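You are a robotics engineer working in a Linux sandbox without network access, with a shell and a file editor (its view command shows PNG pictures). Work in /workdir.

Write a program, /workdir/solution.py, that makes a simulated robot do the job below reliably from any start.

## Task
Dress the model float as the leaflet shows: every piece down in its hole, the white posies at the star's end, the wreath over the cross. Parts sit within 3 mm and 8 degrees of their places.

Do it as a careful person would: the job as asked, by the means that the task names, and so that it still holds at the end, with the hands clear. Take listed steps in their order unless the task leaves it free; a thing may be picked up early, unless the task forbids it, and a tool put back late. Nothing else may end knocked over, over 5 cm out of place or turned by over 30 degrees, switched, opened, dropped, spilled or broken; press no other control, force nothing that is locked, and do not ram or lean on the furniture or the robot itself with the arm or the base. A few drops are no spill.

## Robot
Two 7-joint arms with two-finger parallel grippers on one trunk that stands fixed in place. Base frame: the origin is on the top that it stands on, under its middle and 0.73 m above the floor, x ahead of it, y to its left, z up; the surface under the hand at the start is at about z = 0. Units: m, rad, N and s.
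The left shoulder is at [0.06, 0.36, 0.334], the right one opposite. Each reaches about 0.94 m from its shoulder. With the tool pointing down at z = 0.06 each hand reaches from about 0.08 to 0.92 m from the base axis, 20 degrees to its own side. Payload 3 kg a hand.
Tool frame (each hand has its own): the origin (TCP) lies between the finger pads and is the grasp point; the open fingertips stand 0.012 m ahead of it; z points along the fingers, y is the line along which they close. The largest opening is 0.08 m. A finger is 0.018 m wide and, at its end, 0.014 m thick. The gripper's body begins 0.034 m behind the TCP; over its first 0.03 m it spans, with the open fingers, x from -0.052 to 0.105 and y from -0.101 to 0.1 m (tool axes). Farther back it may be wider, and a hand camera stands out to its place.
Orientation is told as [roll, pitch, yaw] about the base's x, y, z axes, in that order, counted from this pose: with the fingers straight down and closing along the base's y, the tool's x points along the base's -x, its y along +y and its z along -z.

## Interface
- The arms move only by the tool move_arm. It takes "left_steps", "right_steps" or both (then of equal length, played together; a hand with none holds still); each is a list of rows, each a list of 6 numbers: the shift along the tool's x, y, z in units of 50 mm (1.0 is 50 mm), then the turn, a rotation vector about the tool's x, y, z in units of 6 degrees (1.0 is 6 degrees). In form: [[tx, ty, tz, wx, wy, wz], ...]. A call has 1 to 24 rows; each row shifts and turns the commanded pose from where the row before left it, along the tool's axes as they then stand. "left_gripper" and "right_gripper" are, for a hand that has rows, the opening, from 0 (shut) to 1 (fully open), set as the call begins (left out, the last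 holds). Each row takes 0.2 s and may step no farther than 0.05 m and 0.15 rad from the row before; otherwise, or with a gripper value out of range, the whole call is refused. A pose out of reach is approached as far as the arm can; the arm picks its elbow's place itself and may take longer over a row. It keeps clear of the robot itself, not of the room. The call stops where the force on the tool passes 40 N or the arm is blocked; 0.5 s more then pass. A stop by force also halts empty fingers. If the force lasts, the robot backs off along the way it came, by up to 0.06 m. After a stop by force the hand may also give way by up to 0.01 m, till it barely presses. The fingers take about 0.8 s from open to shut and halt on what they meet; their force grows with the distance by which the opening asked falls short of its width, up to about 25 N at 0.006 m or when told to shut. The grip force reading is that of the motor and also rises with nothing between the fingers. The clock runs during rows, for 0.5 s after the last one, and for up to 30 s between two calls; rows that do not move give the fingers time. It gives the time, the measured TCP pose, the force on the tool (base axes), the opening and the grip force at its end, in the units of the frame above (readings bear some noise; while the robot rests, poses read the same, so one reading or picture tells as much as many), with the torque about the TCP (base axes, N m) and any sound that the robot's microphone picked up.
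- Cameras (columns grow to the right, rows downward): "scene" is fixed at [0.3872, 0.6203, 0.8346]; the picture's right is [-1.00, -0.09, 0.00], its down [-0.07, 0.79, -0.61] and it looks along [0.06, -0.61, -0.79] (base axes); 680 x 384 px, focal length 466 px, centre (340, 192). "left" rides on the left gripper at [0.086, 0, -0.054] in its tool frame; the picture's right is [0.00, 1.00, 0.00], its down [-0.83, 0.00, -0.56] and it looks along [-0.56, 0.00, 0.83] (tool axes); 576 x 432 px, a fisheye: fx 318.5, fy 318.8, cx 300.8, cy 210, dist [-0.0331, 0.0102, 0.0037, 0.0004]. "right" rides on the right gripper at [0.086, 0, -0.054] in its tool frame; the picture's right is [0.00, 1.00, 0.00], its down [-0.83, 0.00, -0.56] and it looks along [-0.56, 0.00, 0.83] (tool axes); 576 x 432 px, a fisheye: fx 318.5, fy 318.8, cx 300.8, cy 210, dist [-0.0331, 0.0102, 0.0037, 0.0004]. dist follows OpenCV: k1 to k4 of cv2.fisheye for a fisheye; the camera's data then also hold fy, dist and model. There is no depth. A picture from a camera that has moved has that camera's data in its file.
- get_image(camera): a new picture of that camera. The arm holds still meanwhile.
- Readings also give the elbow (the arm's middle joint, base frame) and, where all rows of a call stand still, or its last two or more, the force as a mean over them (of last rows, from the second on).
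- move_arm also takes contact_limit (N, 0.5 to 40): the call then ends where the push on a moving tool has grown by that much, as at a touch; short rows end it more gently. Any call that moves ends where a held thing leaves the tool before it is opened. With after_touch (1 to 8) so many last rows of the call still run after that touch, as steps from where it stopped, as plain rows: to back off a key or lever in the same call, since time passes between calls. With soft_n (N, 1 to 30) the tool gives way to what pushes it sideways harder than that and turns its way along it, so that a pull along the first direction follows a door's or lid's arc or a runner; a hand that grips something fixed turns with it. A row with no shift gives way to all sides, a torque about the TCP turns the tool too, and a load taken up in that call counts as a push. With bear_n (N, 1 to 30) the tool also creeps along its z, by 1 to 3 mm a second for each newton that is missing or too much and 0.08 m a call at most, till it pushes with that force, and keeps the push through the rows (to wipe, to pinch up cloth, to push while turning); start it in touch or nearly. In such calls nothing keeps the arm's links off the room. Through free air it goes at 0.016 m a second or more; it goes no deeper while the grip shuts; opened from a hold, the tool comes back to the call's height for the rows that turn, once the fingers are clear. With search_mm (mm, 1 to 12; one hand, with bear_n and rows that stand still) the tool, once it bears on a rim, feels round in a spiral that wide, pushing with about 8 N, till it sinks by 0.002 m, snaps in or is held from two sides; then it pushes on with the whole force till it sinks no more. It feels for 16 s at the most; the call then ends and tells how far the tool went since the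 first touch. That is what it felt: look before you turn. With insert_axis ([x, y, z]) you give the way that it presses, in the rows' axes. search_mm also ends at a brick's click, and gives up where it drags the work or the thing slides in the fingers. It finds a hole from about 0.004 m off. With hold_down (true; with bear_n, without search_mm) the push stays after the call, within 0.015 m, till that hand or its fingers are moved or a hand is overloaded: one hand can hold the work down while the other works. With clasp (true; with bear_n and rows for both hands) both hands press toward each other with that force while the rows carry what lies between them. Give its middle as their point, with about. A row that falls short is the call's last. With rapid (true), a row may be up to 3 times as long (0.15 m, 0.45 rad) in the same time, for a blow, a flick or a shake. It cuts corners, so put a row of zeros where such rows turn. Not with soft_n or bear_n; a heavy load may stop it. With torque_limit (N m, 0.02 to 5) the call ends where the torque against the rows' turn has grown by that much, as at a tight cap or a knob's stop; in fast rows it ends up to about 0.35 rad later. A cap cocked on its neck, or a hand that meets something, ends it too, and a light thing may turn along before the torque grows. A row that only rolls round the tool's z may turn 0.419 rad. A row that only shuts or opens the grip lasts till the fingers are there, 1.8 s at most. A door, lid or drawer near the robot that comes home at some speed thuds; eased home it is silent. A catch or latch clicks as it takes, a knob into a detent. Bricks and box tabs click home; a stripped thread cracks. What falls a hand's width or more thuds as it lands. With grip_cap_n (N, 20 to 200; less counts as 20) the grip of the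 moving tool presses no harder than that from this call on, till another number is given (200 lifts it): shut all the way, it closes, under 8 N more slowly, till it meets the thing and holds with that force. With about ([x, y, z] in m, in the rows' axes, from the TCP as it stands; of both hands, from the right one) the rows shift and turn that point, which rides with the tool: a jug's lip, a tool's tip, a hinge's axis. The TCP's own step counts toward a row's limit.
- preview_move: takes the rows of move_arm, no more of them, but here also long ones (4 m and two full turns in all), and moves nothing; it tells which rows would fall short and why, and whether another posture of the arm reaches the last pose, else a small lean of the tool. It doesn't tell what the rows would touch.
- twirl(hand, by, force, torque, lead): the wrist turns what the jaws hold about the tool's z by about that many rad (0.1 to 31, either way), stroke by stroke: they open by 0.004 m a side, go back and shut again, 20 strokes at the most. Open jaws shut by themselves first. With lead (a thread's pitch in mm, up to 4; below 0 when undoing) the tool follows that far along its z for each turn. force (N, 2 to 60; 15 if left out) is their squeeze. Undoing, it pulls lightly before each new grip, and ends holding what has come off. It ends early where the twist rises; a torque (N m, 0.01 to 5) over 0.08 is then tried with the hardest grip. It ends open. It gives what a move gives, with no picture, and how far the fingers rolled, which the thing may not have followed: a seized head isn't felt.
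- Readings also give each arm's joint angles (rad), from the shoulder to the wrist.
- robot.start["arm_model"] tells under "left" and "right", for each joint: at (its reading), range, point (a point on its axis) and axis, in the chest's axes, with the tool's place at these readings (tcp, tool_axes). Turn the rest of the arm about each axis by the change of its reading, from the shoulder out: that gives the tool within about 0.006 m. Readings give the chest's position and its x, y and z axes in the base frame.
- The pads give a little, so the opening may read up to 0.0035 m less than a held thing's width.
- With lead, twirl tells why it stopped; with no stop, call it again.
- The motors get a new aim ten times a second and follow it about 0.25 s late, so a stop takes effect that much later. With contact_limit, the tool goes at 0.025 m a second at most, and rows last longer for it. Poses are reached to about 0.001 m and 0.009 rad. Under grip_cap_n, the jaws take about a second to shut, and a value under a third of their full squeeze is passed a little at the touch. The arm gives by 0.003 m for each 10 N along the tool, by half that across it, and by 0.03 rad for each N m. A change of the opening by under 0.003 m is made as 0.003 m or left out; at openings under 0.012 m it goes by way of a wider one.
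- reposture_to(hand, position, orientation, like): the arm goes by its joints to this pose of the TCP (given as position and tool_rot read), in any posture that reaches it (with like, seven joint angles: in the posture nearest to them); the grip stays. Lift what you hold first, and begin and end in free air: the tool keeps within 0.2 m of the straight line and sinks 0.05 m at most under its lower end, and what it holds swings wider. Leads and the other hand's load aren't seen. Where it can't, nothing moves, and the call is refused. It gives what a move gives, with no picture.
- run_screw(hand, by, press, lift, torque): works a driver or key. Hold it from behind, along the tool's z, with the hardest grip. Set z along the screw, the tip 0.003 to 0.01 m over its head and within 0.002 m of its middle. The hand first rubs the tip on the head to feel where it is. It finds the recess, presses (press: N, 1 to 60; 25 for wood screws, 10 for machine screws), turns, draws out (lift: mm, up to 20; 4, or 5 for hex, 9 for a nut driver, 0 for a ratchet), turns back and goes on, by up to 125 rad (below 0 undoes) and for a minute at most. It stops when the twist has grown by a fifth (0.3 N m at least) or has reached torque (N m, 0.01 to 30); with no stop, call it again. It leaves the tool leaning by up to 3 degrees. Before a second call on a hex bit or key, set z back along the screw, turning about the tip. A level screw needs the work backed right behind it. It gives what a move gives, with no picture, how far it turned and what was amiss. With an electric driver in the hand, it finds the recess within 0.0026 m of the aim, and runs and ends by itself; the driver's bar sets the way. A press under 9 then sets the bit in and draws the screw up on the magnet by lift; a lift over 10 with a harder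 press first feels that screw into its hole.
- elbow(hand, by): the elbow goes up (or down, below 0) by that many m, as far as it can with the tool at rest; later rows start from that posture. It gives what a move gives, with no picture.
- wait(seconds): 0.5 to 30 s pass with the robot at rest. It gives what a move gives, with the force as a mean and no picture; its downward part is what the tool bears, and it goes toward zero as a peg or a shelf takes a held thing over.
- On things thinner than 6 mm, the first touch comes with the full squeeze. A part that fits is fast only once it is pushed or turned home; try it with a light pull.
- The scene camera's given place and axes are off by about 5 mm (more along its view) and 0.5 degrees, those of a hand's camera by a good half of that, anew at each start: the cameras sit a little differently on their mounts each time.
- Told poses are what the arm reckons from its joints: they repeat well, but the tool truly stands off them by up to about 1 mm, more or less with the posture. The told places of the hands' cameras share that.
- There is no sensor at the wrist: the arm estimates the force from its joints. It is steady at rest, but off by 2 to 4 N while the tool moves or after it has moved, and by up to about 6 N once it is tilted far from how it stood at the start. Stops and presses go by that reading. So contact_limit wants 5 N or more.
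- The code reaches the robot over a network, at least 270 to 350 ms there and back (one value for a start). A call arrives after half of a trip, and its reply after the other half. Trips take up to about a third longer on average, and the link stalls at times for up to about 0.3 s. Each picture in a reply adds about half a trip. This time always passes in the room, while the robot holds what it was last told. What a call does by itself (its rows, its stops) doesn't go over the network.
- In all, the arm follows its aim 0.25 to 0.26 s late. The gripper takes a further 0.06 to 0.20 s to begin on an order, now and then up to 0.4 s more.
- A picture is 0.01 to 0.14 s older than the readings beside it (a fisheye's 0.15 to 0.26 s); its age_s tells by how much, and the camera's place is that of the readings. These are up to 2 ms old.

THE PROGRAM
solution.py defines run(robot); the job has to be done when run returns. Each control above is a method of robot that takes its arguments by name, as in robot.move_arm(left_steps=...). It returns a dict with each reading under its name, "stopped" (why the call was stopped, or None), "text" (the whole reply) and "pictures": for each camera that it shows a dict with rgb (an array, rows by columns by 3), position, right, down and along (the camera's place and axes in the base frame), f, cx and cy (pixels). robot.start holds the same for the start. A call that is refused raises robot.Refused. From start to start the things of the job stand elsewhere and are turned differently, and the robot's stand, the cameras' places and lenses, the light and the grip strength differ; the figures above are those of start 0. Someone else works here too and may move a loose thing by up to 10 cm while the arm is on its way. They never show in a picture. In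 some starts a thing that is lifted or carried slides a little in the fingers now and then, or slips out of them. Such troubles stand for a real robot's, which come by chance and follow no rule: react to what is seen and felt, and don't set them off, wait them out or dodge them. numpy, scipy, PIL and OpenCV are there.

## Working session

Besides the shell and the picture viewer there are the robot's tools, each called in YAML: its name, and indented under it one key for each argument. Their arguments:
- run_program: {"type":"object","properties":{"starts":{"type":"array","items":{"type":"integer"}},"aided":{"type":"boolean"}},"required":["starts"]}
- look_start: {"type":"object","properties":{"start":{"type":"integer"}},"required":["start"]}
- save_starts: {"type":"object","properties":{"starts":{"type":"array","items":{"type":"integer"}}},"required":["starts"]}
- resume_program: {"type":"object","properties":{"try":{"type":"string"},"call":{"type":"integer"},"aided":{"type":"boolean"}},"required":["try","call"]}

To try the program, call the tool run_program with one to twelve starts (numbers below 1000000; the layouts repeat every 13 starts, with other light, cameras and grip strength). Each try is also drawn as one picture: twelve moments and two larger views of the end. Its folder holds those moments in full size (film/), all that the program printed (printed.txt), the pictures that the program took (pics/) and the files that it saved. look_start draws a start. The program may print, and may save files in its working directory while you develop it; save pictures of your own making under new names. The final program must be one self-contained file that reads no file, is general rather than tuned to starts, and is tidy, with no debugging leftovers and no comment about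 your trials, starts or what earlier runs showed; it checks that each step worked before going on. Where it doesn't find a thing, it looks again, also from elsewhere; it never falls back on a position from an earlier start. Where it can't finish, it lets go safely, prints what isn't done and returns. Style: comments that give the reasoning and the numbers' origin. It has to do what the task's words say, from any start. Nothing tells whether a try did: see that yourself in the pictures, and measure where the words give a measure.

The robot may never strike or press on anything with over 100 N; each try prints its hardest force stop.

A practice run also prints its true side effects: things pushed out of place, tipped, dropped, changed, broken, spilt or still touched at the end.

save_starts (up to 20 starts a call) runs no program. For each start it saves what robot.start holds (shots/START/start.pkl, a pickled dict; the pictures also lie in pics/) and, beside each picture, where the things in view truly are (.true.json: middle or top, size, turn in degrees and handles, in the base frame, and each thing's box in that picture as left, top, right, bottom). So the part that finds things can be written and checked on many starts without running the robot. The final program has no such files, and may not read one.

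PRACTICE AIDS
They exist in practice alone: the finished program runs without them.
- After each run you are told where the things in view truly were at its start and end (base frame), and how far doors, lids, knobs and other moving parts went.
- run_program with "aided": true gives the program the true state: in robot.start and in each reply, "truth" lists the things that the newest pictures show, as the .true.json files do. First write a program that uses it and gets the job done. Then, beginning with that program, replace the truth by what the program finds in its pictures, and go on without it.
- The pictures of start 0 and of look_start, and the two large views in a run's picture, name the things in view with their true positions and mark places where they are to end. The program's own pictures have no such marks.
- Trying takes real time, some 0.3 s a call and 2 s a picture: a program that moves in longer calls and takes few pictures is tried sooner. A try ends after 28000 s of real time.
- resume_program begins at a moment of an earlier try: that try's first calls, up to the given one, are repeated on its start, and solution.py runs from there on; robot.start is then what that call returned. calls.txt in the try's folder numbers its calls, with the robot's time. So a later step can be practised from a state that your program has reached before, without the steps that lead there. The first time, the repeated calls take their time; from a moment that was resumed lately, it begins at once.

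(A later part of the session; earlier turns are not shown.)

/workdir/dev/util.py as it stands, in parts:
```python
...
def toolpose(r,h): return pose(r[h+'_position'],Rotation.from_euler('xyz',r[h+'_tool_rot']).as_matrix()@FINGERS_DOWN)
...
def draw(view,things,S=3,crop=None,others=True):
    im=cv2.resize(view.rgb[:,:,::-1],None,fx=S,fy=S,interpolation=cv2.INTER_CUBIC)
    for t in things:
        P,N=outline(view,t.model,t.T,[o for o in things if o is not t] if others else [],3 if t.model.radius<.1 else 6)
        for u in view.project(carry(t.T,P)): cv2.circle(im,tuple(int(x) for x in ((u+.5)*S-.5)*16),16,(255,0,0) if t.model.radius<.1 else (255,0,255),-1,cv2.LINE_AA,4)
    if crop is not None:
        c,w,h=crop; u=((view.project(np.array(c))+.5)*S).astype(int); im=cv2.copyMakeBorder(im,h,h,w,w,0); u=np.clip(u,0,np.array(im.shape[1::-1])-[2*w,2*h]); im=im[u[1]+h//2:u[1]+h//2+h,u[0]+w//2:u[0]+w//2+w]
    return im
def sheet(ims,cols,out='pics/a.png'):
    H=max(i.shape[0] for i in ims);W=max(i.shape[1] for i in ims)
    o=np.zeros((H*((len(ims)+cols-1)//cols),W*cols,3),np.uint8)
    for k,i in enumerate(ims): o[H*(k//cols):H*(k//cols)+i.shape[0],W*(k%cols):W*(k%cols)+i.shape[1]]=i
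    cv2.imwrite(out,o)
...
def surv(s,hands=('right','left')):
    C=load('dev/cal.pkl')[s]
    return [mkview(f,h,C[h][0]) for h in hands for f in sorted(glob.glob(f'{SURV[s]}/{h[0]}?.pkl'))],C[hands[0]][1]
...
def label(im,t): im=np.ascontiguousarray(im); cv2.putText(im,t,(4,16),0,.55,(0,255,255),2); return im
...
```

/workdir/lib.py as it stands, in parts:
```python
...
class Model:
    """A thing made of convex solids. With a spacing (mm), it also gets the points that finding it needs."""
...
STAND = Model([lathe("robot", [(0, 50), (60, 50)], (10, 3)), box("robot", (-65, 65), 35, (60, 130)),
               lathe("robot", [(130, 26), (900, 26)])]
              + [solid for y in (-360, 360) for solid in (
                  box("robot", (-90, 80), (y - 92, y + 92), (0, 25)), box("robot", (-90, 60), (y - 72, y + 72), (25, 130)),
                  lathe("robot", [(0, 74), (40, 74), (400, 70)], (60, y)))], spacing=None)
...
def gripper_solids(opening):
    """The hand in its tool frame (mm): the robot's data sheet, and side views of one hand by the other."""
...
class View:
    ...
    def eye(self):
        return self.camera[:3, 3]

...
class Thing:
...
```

View /workdir/pics/a.png

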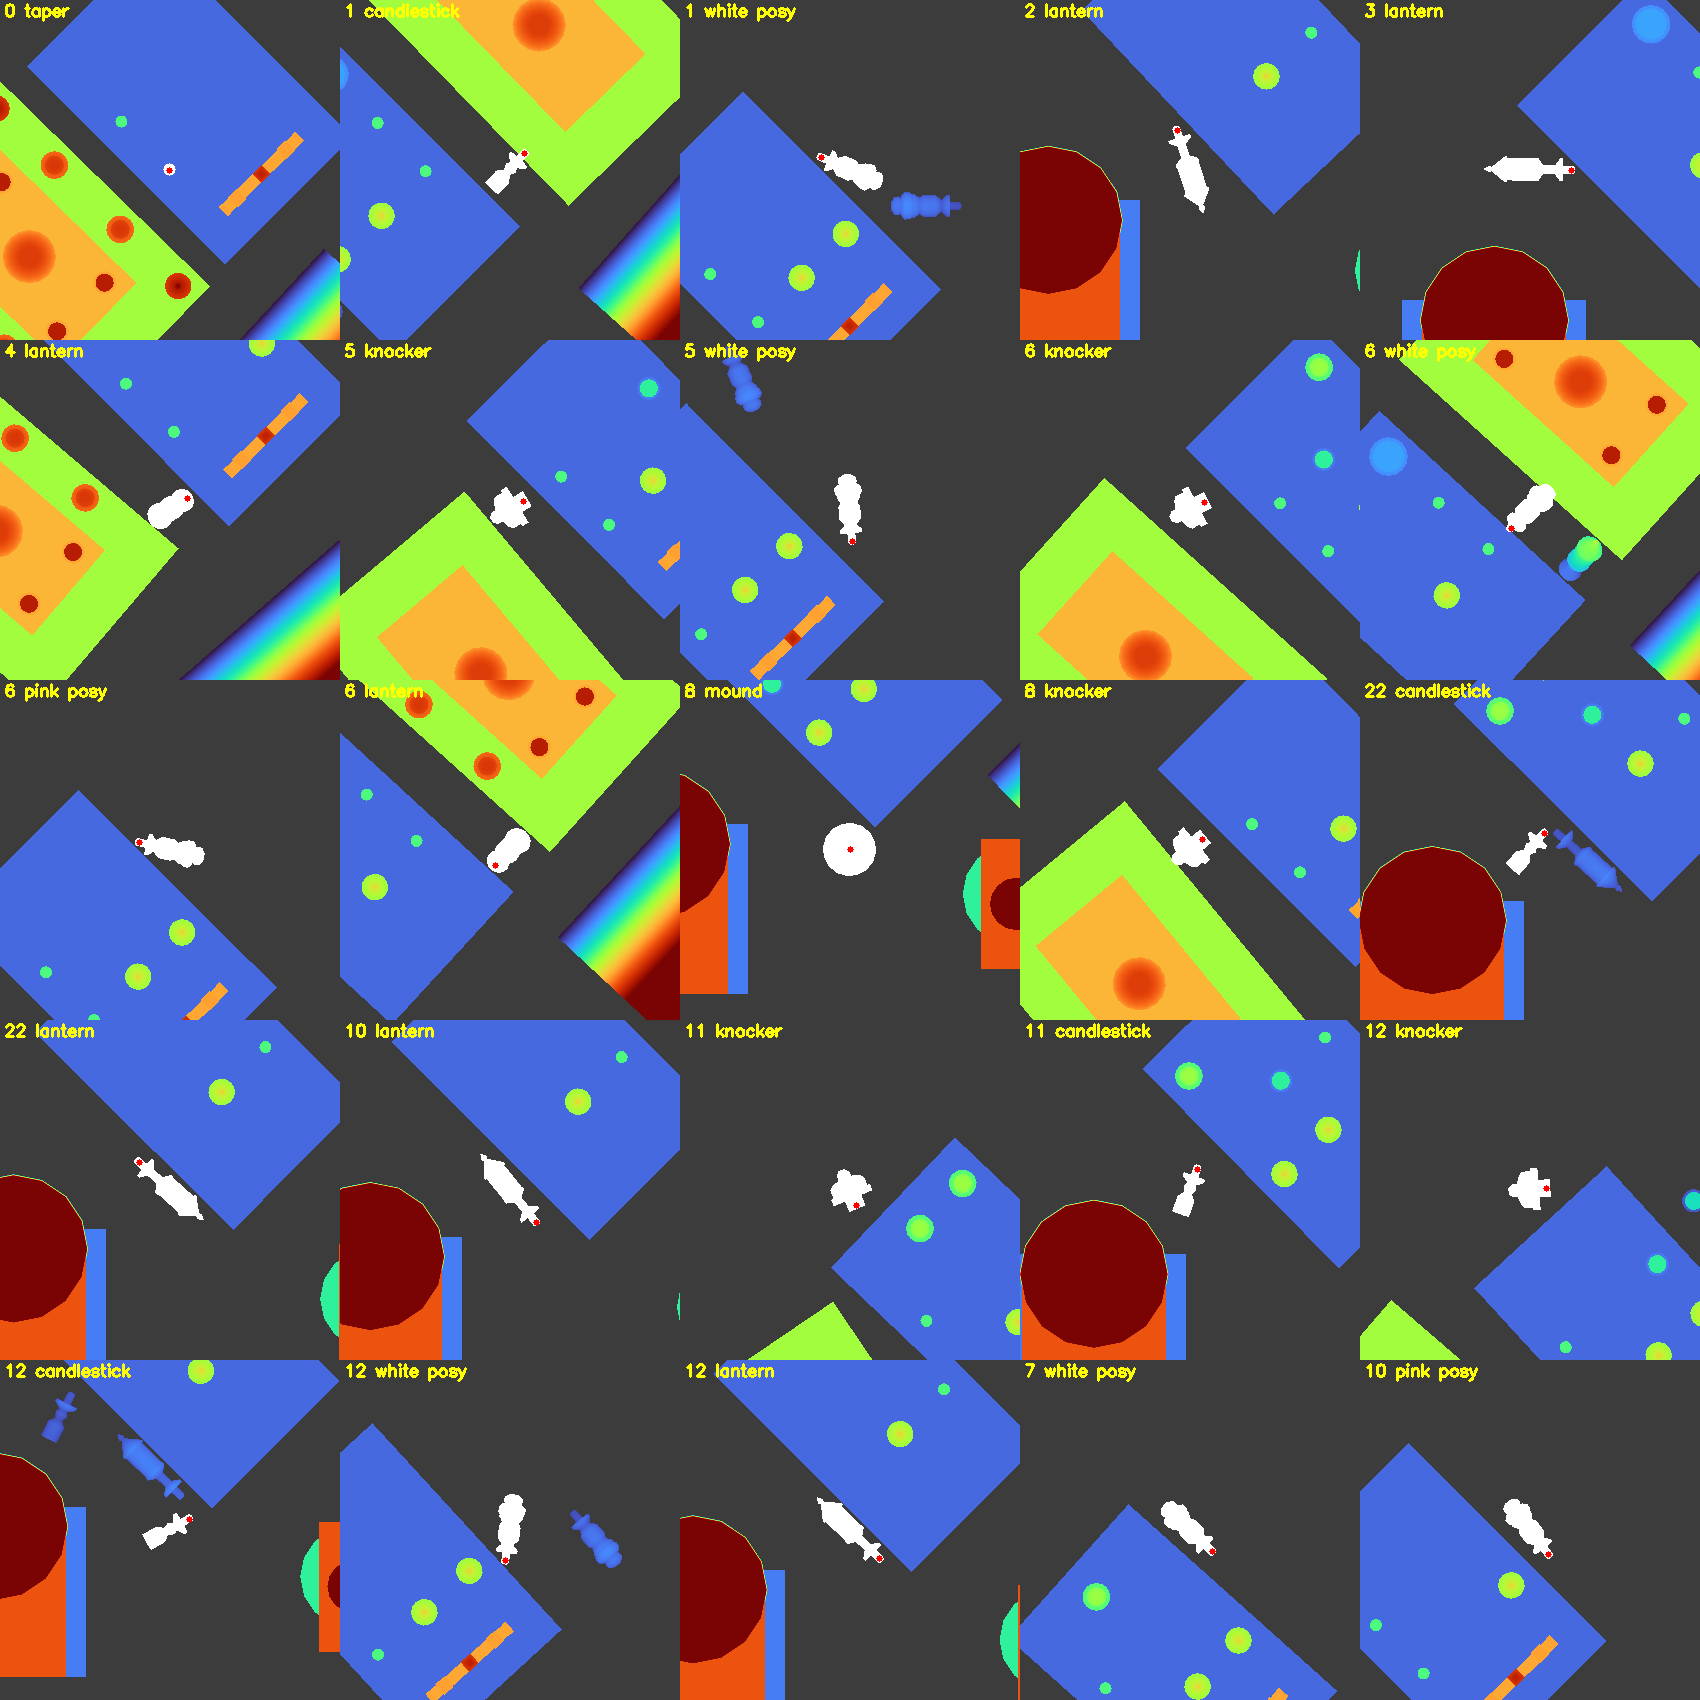

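```bash
cd /workdir && grep -n "look" runs/009_start9/log.txt | head -14; cat > dev/h1.py <<'E'
from dev.util import *
ims=[]
for run,n in (('009_start9',5),('009_start9',6),('009_start3',5),('009_start3',6)):
    v=rv(run,n); o='left' if v.side=='right' else 'right'; r=v.p['reading']
    H=Thing('h',Model(gripper_solids(r[o+'_width']),spacing=None),toolpose(r,o)); ims.append(label(draw(v,[H],S=1.4),f'{run} {n}'))
V,F=surv(3); st=Thing('s',STAND,np.eye(4))
for v in V:
    if v.name in('l4','l5'): ims.append(draw(v,[st],S=1.4))
sheet(ims,2)
E
python3 -m dev.h1
```

```text
8:  [4] look right v001
12:  [7] look right v002
14:  [9] look right v003
28:  [12] look right v004
33:  [15] look left v005
34:  [16] look right v006
38:  [18] look left v007
39:  [19] look right v008
41:  [21] look left v009
45:  [24] look left v010
46:  [25] look right v011
55:  [30] look left v012
58:  [32] look left v013
61:  [35] look left v014
```

View /workdir/pics/a.png

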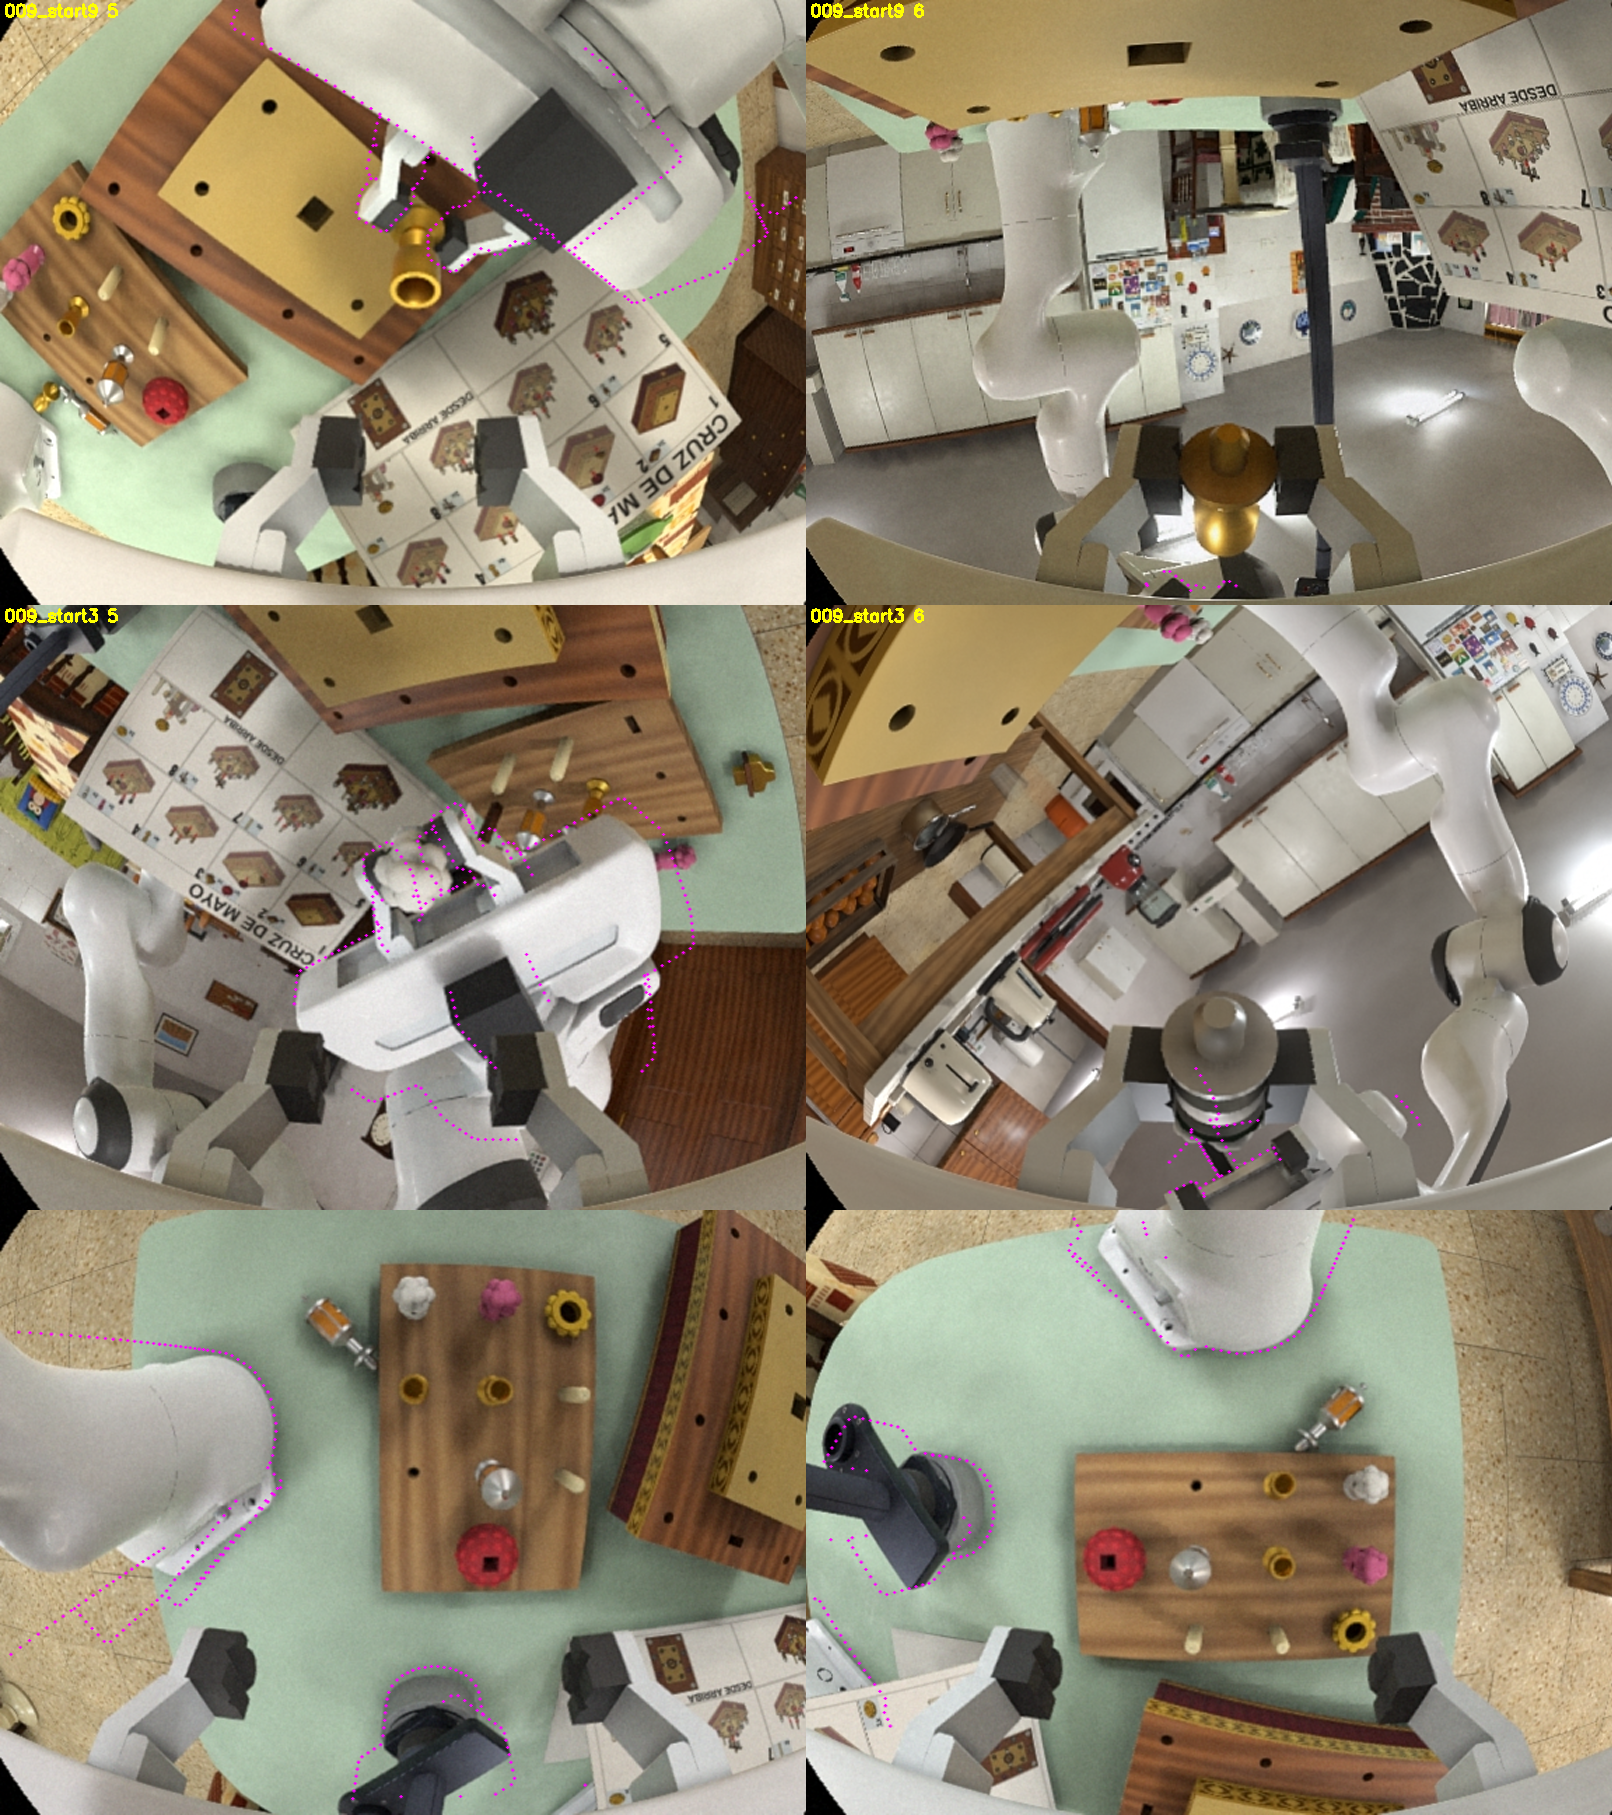

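```bash
cd /workdir && wc -l src/*.py dev/*.py && cat build.sh
```

```text
    87 src/10_geometry.py
   219 src/20_models.py
   221 src/30_seeing.py
    72 src/45_clearance.py
   198 src/47_finding.py
   136 src/48_scene.py
   140 src/50_arms.py
   187 src/60_plans.py
    34 dev/ba.py
    34 dev/base.py
    26 dev/c1.py
    19 dev/c2.py
    11 dev/c3.py
     9 dev/cal.py
    22 dev/f1.py
    23 dev/f2.py
    14 dev/f3.py
    10 dev/f4.py
     9 dev/f5.py
     6 dev/f6.py
     9 dev/f7.py
    26 dev/geo.py
     9 dev/h1.py
    24 dev/hook.py
    27 dev/kin0.py
    12 dev/mont.py
    28 dev/p1.py
     7 dev/p2.py
    23 dev/p3.py
    16 dev/prof.py
    49 dev/r1.py
    11 dev/t1.py
    35 dev/t2.py
    20 dev/t3.py
    34 dev/t4.py
    11 dev/t5.py
    21 dev/t6.py
    11 dev/t7.py
     9 dev/t8.py
    13 dev/t9.py
    66 dev/util.py
  1938 total
#!/bin/bash
cd /workdir; cat src/[0-9]*.py > lib.py
if [ "$1" = final ]; then cp lib.py solution.py; elif [ -n "$1" ]; then cat lib.py dev/hook.py > solution.py; [ -f "$1" ] && cat "$1" >> solution.py; fi; true
```

```bash
cd /workdir && cat src/10_geometry.py src/20_models.py
```

```text
"""Dress the model float in the order of its leaflet.

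The hand cameras find the float, the two boards and every piece by fitting
solid models of them to the pictures. Each piece is taken with a grip that
clears its neighbours, passed to the other hand if it lay on its side, measured
in the fingers, pushed into its hole and looked at again.

Lengths are metres, except in the models, which are written in millimetres.
A pose is a 4 x 4 matrix.
"""
import copy
import itertools

import cv2
import numpy as np
from scipy.spatial import ConvexHull
from scipy.spatial.transform import Rotation

MM = 0.001
DEG = np.pi / 180
UP = np.array([0.0, 0.0, 1.0])
OPEN = 0.08  # the largest opening
RANDOM = np.random.default_rng(0)
FINGERS_DOWN = np.diag([-1.0, 1.0, -1.0])  # the tool's axes at roll = pitch = yaw = 0


# ---------------------------------------------------------------- poses

def rot(vector):
    return Rotation.from_rotvec(vector).as_matrix()


def turn_of(matrix):
    return Rotation.from_matrix(matrix).as_rotvec()


def unit(v):
    return v / (np.linalg.norm(v, axis=-1, keepdims=True) + 1e-12)


def pose(place=(0, 0, 0), axes=np.eye(3)):
    """One pose, or a stack of them if places or axes come as stacks."""
    place, axes = np.asarray(place, float), np.asarray(axes, float)
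    out = np.zeros(np.broadcast_shapes(place.shape[:-1], axes.shape[:-2]) + (4, 4))
    out[..., :3, :3], out[..., :3, 3], out[..., 3, 3] = axes, place, 1
    return out


def flat_pose(x, y, z, yaw):
    return pose((x, y, z), rot(UP * yaw))


def inv(T):
    axes = np.swapaxes(T[..., :3, :3], -1, -2)
    return pose(-(axes @ T[..., :3, 3:])[..., 0], axes)


def carry(T, points):
    """The points, given in the frame T, in the frame that T is given in."""
    return points @ np.swapaxes(T[..., :3, :3], -1, -2) + T[..., None, :3, 3]


def spot(T, point):
    return T[..., :3, :3] @ np.asarray(point, float) + T[..., :3, 3]


def shifted(T, by):
    return pose(by) @ T


def raised(T, by):
    return shifted(T, UP * by)


def angle(a, b):
    return np.arccos(np.clip(np.sum(unit(a) * unit(b), axis=-1), -1, 1))


def swing(a, b):
    """The shortest rotation that brings direction a onto direction b."""
    return rot(unit(np.cross(a, b + np.array([1e-6, 2e-6, 0]))) * angle(a, b)[..., None])


def between(A, B, share):
    turn = rot(turn_of(B[:3, :3] @ A[:3, :3].T) * share)
    return pose(A[:3, 3] + share * (B[:3, 3] - A[:3, 3]), turn @ A[:3, :3])


# ---------------------------------------------------------------- solid models

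# Each material's colour in hand camera pictures, as logarithms relative to the table's colour:
# the means of red/green, blue/green and brightness, their spreads, and the slopes of
# red/green with blue/green, red/green with brightness and blue/green with brightness.
COLOURS = {
    "table": (-0.01, 0.00, -0.10, 0.019, 0.024, 0.36, 0.11, 0.00, 0.05),
    "floor": (0.22, -0.11, 0.02, 0.021, 0.032, 0.24, -0.18, -0.04, 0.16),
    "board": (0.37, -0.24, -0.42, 0.026, 0.036, 0.32, -0.10, -0.05, 0.04),
    "deck": (0.49, -0.22, -0.59, 0.029, 0.077, 0.28, -0.41, -0.02, 0.24),
    "tier": (0.26, -0.36, -0.10, 0.019, 0.045, 0.25, -0.10, -0.03, 0.16),
    "band": (0.35, -0.70, -0.71, 0.037, 0.149, 0.34, -0.17, -0.10, 0.51),
    "skirt": (0.76, 0.12, -1.32, 0.069, 0.055, 0.27, 0.41, -0.13, 0.15),
    "hole": (0.44, -0.61, -1.62, 0.141, 0.437, 0.53, -0.10, -0.16, -0.12),
    "gold": (0.35, -0.75, -0.55, 0.058, 0.209, 0.38, -0.13, -0.13, 0.38),
    "amber": (0.50, -0.68, -0.69, 0.038, 0.311, 0.27, -0.19, -0.03, 0.70),
    "pink": (0.75, 0.38, -0.29, 0.040, 0.047, 0.32, 0.97, -0.16, 0.08),
    "white": (0.13, 0.07, 0.05, 0.028, 0.033, 0.34, -0.20, -0.04, 0.10),
    "silver": (0.13, 0.06, -0.10, 0.033, 0.040, 0.40, -0.20, -0.04, 0.10),
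    "leaf": (0.10, 0.00, -1.00, 0.150, 0.100, 0.40, 0.00, 0.00, 0.00),
    "wax": (0.20, -0.16, -0.04, 0.027, 0.030, 0.31, -0.10, -0.11, 0.14),
    "red": (1.20, 0.18, -0.75, 0.063, 0.035, 0.30, 0.82, -0.15, 0.10),
    "yellow": (0.33, -0.94, -0.41, 0.022, 0.120, 0.28, -0.04, -0.06, 0.30),
    "walnut": (0.45, -0.19, -1.09, 0.059, 0.114, 0.33, -0.55, -0.04, 0.30),
}
MATERIAL = {name: i for i, name in enumerate([*COLOURS, "paper", "robot", "anything"])}


def box(material, x, y, z):
    """x and y are ranges or half widths, z is a range."""
    x, y = [(-v, v) if np.isscalar(v) else v for v in (x, y)]
    return material, np.array(list(itertools.product(x, y, z)), float)


def lathe(material, profile, at=(0, 0), sides=16):
    """A convex turned body from its (height, radius) outline."""
    a = np.arange(sides) * 2 * np.pi / sides
    grow = 2 / (1 + np.cos(np.pi / sides))  # the polygon straddles the true circle
    return material, np.array([(at[0] + grow * r * c, at[1] + grow * r * s, z)
                               for z, r in profile for c, s in zip(np.cos(a), np.sin(a))])


def loft(material, layers):
    """A convex body through rectangles, each (height, half x, half y)."""
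    return material, np.array([(*corner, z) for z, x, y in layers for corner in four(x, y)], float)


def four(x, y):
    return [(sx * x, sy * y) for sy in (-1, 1) for sx in (-1, 1)]


def round_hole(x, y, z, radius):
    """A hole is drawn as a dark skin on the face that it is in."""
    return lathe("hole", [(z - 0.02, radius), (z + 0.02, radius)], (x, y), 12)


def square_hole(x, y, z, half_x, half_y):
    return box("hole", (x - half_x, x + half_x), (y - half_y, y + half_y), (z - 0.02, z + 0.02))


def all_round(count):
    """Directions spread evenly over a sphere, along a golden-angle spiral."""
    z, a = np.linspace(-1, 1, count), np.arange(count) * 2.39996
    return np.stack([np.sqrt(1 - z * z) * np.cos(a), np.sqrt(1 - z * z) * np.sin(a), z], 1)


SIDES = all_round(90)


class Model:
    """A thing made of convex solids. With a spacing (mm), it also gets the points that finding it needs."""

    def __init__(self, solids, spacing=4):
        planes, starts, edges, facets = [], [], [], []
        for index, (_, corners) in enumerate(solids):
            hull = ConvexHull(corners * MM)
            starts.append(sum(len(p) for p in planes))
            planes.append(np.unique(hull.equations.round(7), axis=0))
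            for face, (triangle, others) in enumerate(zip(hull.simplices, hull.neighbors)):
                normal = hull.equations[face, :3]
                facets.append((*hull.points[triangle], normal, [index] * 3))
                for k, other in enumerate(others):
                    if face < other and normal @ hull.equations[other, :3] < 0.99999:
                        edges.append((*hull.points[np.delete(triangle, k)], normal, hull.equations[other, :3]))
        self.planes, self.starts, self.edges = np.vstack(planes), np.array(starts), np.array(edges)
        self.materials = np.array([MATERIAL[name] for name, _ in solids])
        self.corners = np.vstack([corners for _, corners in solids]) * MM
        self.centre = (self.corners.min(0) + self.corners.max(0)) / 2
        self.radius = np.linalg.norm(self.corners - self.centre, axis=1).max()
        if spacing:
            self.sample_skin(np.array(facets, float), 240 if self.radius < 0.1 else 2000)
            self.sample_edges(spacing * MM)
            self.find_rests()

    def sample_skin(self, facets, count):
        """Points spread evenly over the outer skin, and the area that each shows toward each of SIDES."""
        random = np.random.default_rng(0)
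        area = np.linalg.norm(np.cross(facets[:, 1] - facets[:, 0], facets[:, 2] - facets[:, 0]), axis=1) / 2
        chosen = facets[random.choice(len(facets), 4 * count, p=area / area.sum())]
        points = np.einsum("ni,nij->nj", random.dirichlet(np.ones(3), len(chosen)), chosen[:, :3])
        outer = self.distance(points + chosen[:, 3] * 0.1 * MM) > 0
        self.skin, chosen = points[outer][:count], chosen[outer][:count]
        self.skin_materials = self.materials[chosen[:, 4, 0].astype(int)]
        self.shown = np.maximum(SIDES @ chosen[:, 3].T, 0) * area.sum() * outer.mean() / count
        for shown, side in zip(self.shown, SIDES):
            eye = self.centre + side * 8 * self.radius
            shown *= self.cast(np.eye(4), eye, unit(self.skin - eye))[0] > np.linalg.norm(self.skin - eye, axis=1) - MM

    def sample_edges(self, spacing):
        """Points along the edges, for clearances; of those in one cell the outermost stays."""
        points = np.vstack([np.linspace(a, b, int(np.linalg.norm(b - a) / spacing) + 2) for a, b in self.edges[:, :2]])
        points = points[np.argsort(-np.linalg.norm(points - self.centre, axis=1))]
        points = points[self.distance(points) > -0.3 * MM]
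        self.cloud = points[np.unique(np.floor(points / spacing), axis=0, return_index=True)[1]]

    def find_rests(self):
        """The poses in which it can lie on a level face with its centre over the origin; the first is in a hole."""
        faces, weight = ConvexHull(self.corners).equations, self.skin.mean(0) * (0, 0, 1)
        height = -(faces[:, :3] @ weight + faces[:, 3])
        feet = weight + faces[:, :3] * height[:, None]
        stable = np.flatnonzero((feet @ faces[:, :3].T + faces[:, 3]).max(1) < 1e-6)
        alike = np.round(np.stack([faces[stable, 2] * 20, height[stable] / MM / 2], 1))
        faces = faces[stable[np.unique(alike, axis=0, return_index=True)[1]]]
        rests = pose(np.outer(-faces[:, 3], UP), swing(faces[:, :3], -UP))
        self.rests = np.concatenate([np.eye(4)[None], shifted(rests, spot(rests, self.centre) * (-1, -1, 0))])

    def distance(self, points):
        """At most the distance from the model; below zero inside it."""
        outside = points @ self.planes[:, :3].T + self.planes[:, 3]
        return np.maximum.reduceat(outside, self.starts, axis=-1).min(-1)

    def tops(self, T, xy):
        """The model's highest point over each place, -inf where it isn't."""
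        normals = self.planes[:, :3] @ T[:3, :3].T
        slope = np.where(np.abs(normals[:, 2]) < 1e-6, 1e-6, normals[:, 2])
        meet = (-(xy @ normals[:, :2].T + self.planes[:, 3] - normals @ T[:3, 3]) / slope).astype(np.float32)
        top = np.minimum.reduceat(np.where(slope > 0, meet, np.inf), self.starts, axis=1)
        bottom = np.maximum.reduceat(np.where(slope < 0, meet, -np.inf), self.starts, axis=1)
        return np.where(top >= bottom, top, -np.inf).max(1)

    def cast(self, T, origin, rays):
        """How far each ray goes till it meets the model at pose T, and the material there."""
        origin, rays = spot(inv(T), origin), rays @ T[:3, :3]
        depth, material = np.full(len(rays), np.inf), np.full(len(rays), -1)
        to_centre = self.centre - origin
        near = np.flatnonzero((rays @ to_centre) ** 2 > to_centre @ to_centre - self.radius ** 2)
        height = (self.planes[:, :3] @ origin + self.planes[:, 3]).astype(np.float32)
        for part in np.array_split(near, 1 + len(near) * len(height) // 400000):
            slope = (rays[part] @ self.planes[:, :3].T + 1e-12).astype(np.float32)
            meet = -height / slope
            enter = np.maximum.reduceat(np.where(slope < 0, meet, -np.inf), self.starts, axis=1)
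            leave = np.minimum.reduceat(np.where(slope > 0, meet, np.inf), self.starts, axis=1)
            enter[(enter > leave) | (enter < 0)] = np.inf
            depth[part], material[part] = enter.min(1), self.materials[enter.argmin(1)]
        return depth, np.where(np.isfinite(depth), material, -1)


# All sizes are the kit's own, measured from hand camera pictures of its parts.
# The float's frame lies on the table under its middle; the star's end, which
# has the knocker's slot, is at -y.
DECK, TIER, BOARD_TOP = 80, 108, 20
LANTERN_HOLES, POSY_HOLES, STICK_HOLES, SLOT = four(83, 127), four(83, 46), four(34, 72), (0, -127)
FLOAT = Model(
    [box("skirt", 102, 147, (0, 58)), box("band", 105, 150, (58, DECK - 0.3)), box("deck", 105, 150, (DECK - 0.3, DECK)),
     box("band", 56, 95, (DECK, TIER - 0.3)), box("tier", 56, 95, (TIER - 0.3, TIER)),
     square_hole(0, 0, TIER, 9.5, 9.5), square_hole(*SLOT, DECK, 9.5, 4.5)]
    + [round_hole(x, y, DECK, 4.8) for x, y in LANTERN_HOLES + POSY_HOLES]
    + [round_hole(x, y, TIER, 4.8) for x, y in STICK_HOLES], spacing=6)
BOARD = Model([box("board", 90, 140, (0, BOARD_TOP))], spacing=6)
BOARD_HOLES = [(x, y) for x in (-62, 0, 62) for y in (-102, -34, 34, 102)]
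# The leaflet, an A3 card, leans back by 30 degrees over its folded foot; its frame lies in the middle of the fold.
LEAFLET = Model([("paper", np.array([(x, y, z) for x in (-212, 212) for y, z in ((0, 0), (150, 260), (153, 258), (3, 0))], float)),
                 box("paper", 212, (0, 190), (0, 1))], spacing=8)
# The robot's own fixed parts in the base frame: the trunk's post with its foot and plate, and the arms' feet.
STAND = Model([lathe("robot", [(0, 50), (60, 50)], (10, 3)), box("robot", (-65, 65), 35, (60, 130)),
               lathe("robot", [(130, 26), (900, 26)])]
              + [solid for y in (-360, 360) for solid in (
                  box("robot", (-90, 80), (y - 92, y + 92), (0, 25)), box("robot", (-90, 60), (y - 72, y + 72), (25, 130)),
                  lathe("robot", [(0, 74), (40, 74), (400, 70)], (60, y)))], spacing=None)

# A piece's frame has z along its axis and its origin where it rests on the
# face that it is stuck into; its pin is below that.
PIN = [(-12, 2.5), (-10, 4), (0, 4)]


def posy(colour):
    return Model([lathe("silver", PIN), lathe(colour, [(0, 11), (3, 11), (8, 6)]),
                  lathe(colour, [(8, 6), (14, 11), (26, 11), (30, 8.5)]), lathe(colour, [(30, 8.5), (35, 11.5)]),
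                  lathe("leaf", [(35, 12), (37, 12)]), lathe(colour, [(37, 11.5), (40, 13.6), (45, 13.8), (48.5, 10)]),
                  lathe(colour, [(48.5, 8), (51, 9.5), (55, 9), (58.5, 4)])])


MODELS = {
    "mound": Model([box("red", 8.8, 8.8, (-12, 0)),
                    lathe("red", [(0, 26), (8, 26.5), (16, 22), (23, 16), (28.5, 10)]), square_hole(0, 0, 28.5, 6.5, 6.5)]),
    "knocker": Model([box("gold", 8.8, 3.8, (-12, 0)), box("walnut", 21, 9, (0, 5)),
                      loft("gold", [(5, 18.3, 6), (14, 18.3, 6), (17.5, 14.5, 6), (20, 7, 6)]),
                      loft("gold", [(20, 7, 6), (25, 6.5, 6), (29, 3, 6)])]),
    "candlestick": Model([lathe("gold", PIN), lathe("gold", [(0, 11.6), (3, 11.6), (8, 4.5)]),
                          lathe("gold", [(8, 4.5), (12, 6.7), (18, 4)]),
                          lathe("gold", [(18, 4), (24, 9), (40, 9)]), round_hole(0, 0, 40, 6.8)]),
    "white posy": posy("white"),
    "pink posy": posy("pink"),
    "lantern": Model([lathe("silver", PIN), lathe("silver", [(0, 11.6), (3, 11.6), (8, 4.5)]),
                      lathe("silver", [(8, 4.5), (20, 4.5)]), lathe("silver", [(20, 4.5), (25, 12), (28, 12)]),
                      lathe("amber", [(28, 11.3), (56, 11.3)]), lathe("silver", [(56, 13.2), (58, 13.2), (71, 2.5)]),
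                      lathe("silver", [(71, 2), (74, 3.2), (79, 0.6)], sides=8)]),
    "taper": Model([lathe("wax", [(-14, 4.3), (-12, 6), (43.5, 6), (45.5, 4)])]),
    "cross": Model([box("walnut", 6, 6, (-14, 112)), box("walnut", 49, 6, (80, 92)),
                    loft("gold", [(111, 6.5, 6.5), (118, 6.5, 6.5), (126, 2, 2)])]
                   + [box("gold", (s * 49, s * 54), 6.5, (79.5, 92.5)) for s in (-1, 1)]
                   + [box("white", (s * 28, s * 40), 7, (80, 93)) for s in (-1, 1)]
                   + [box("white", (s * 28, s * 40.5), (t * 6, t * 7), (35, 80)) for s, t in four(1, 1)]),
    "wreath": Model([lathe("yellow", [(0, 15.3), (14, 15.3)]), lathe("yellow", [(3, 15), (5.5, 19.2), (8.5, 19.2), (11, 15)]),
                     round_hole(0, 0, 14, 9.4)]),
}

TURNS = {kind: {"mound": 4, "knocker": 2, "cross": 2}.get(kind, 0) for kind in MODELS}  # like turns in a circle; 0: round
```

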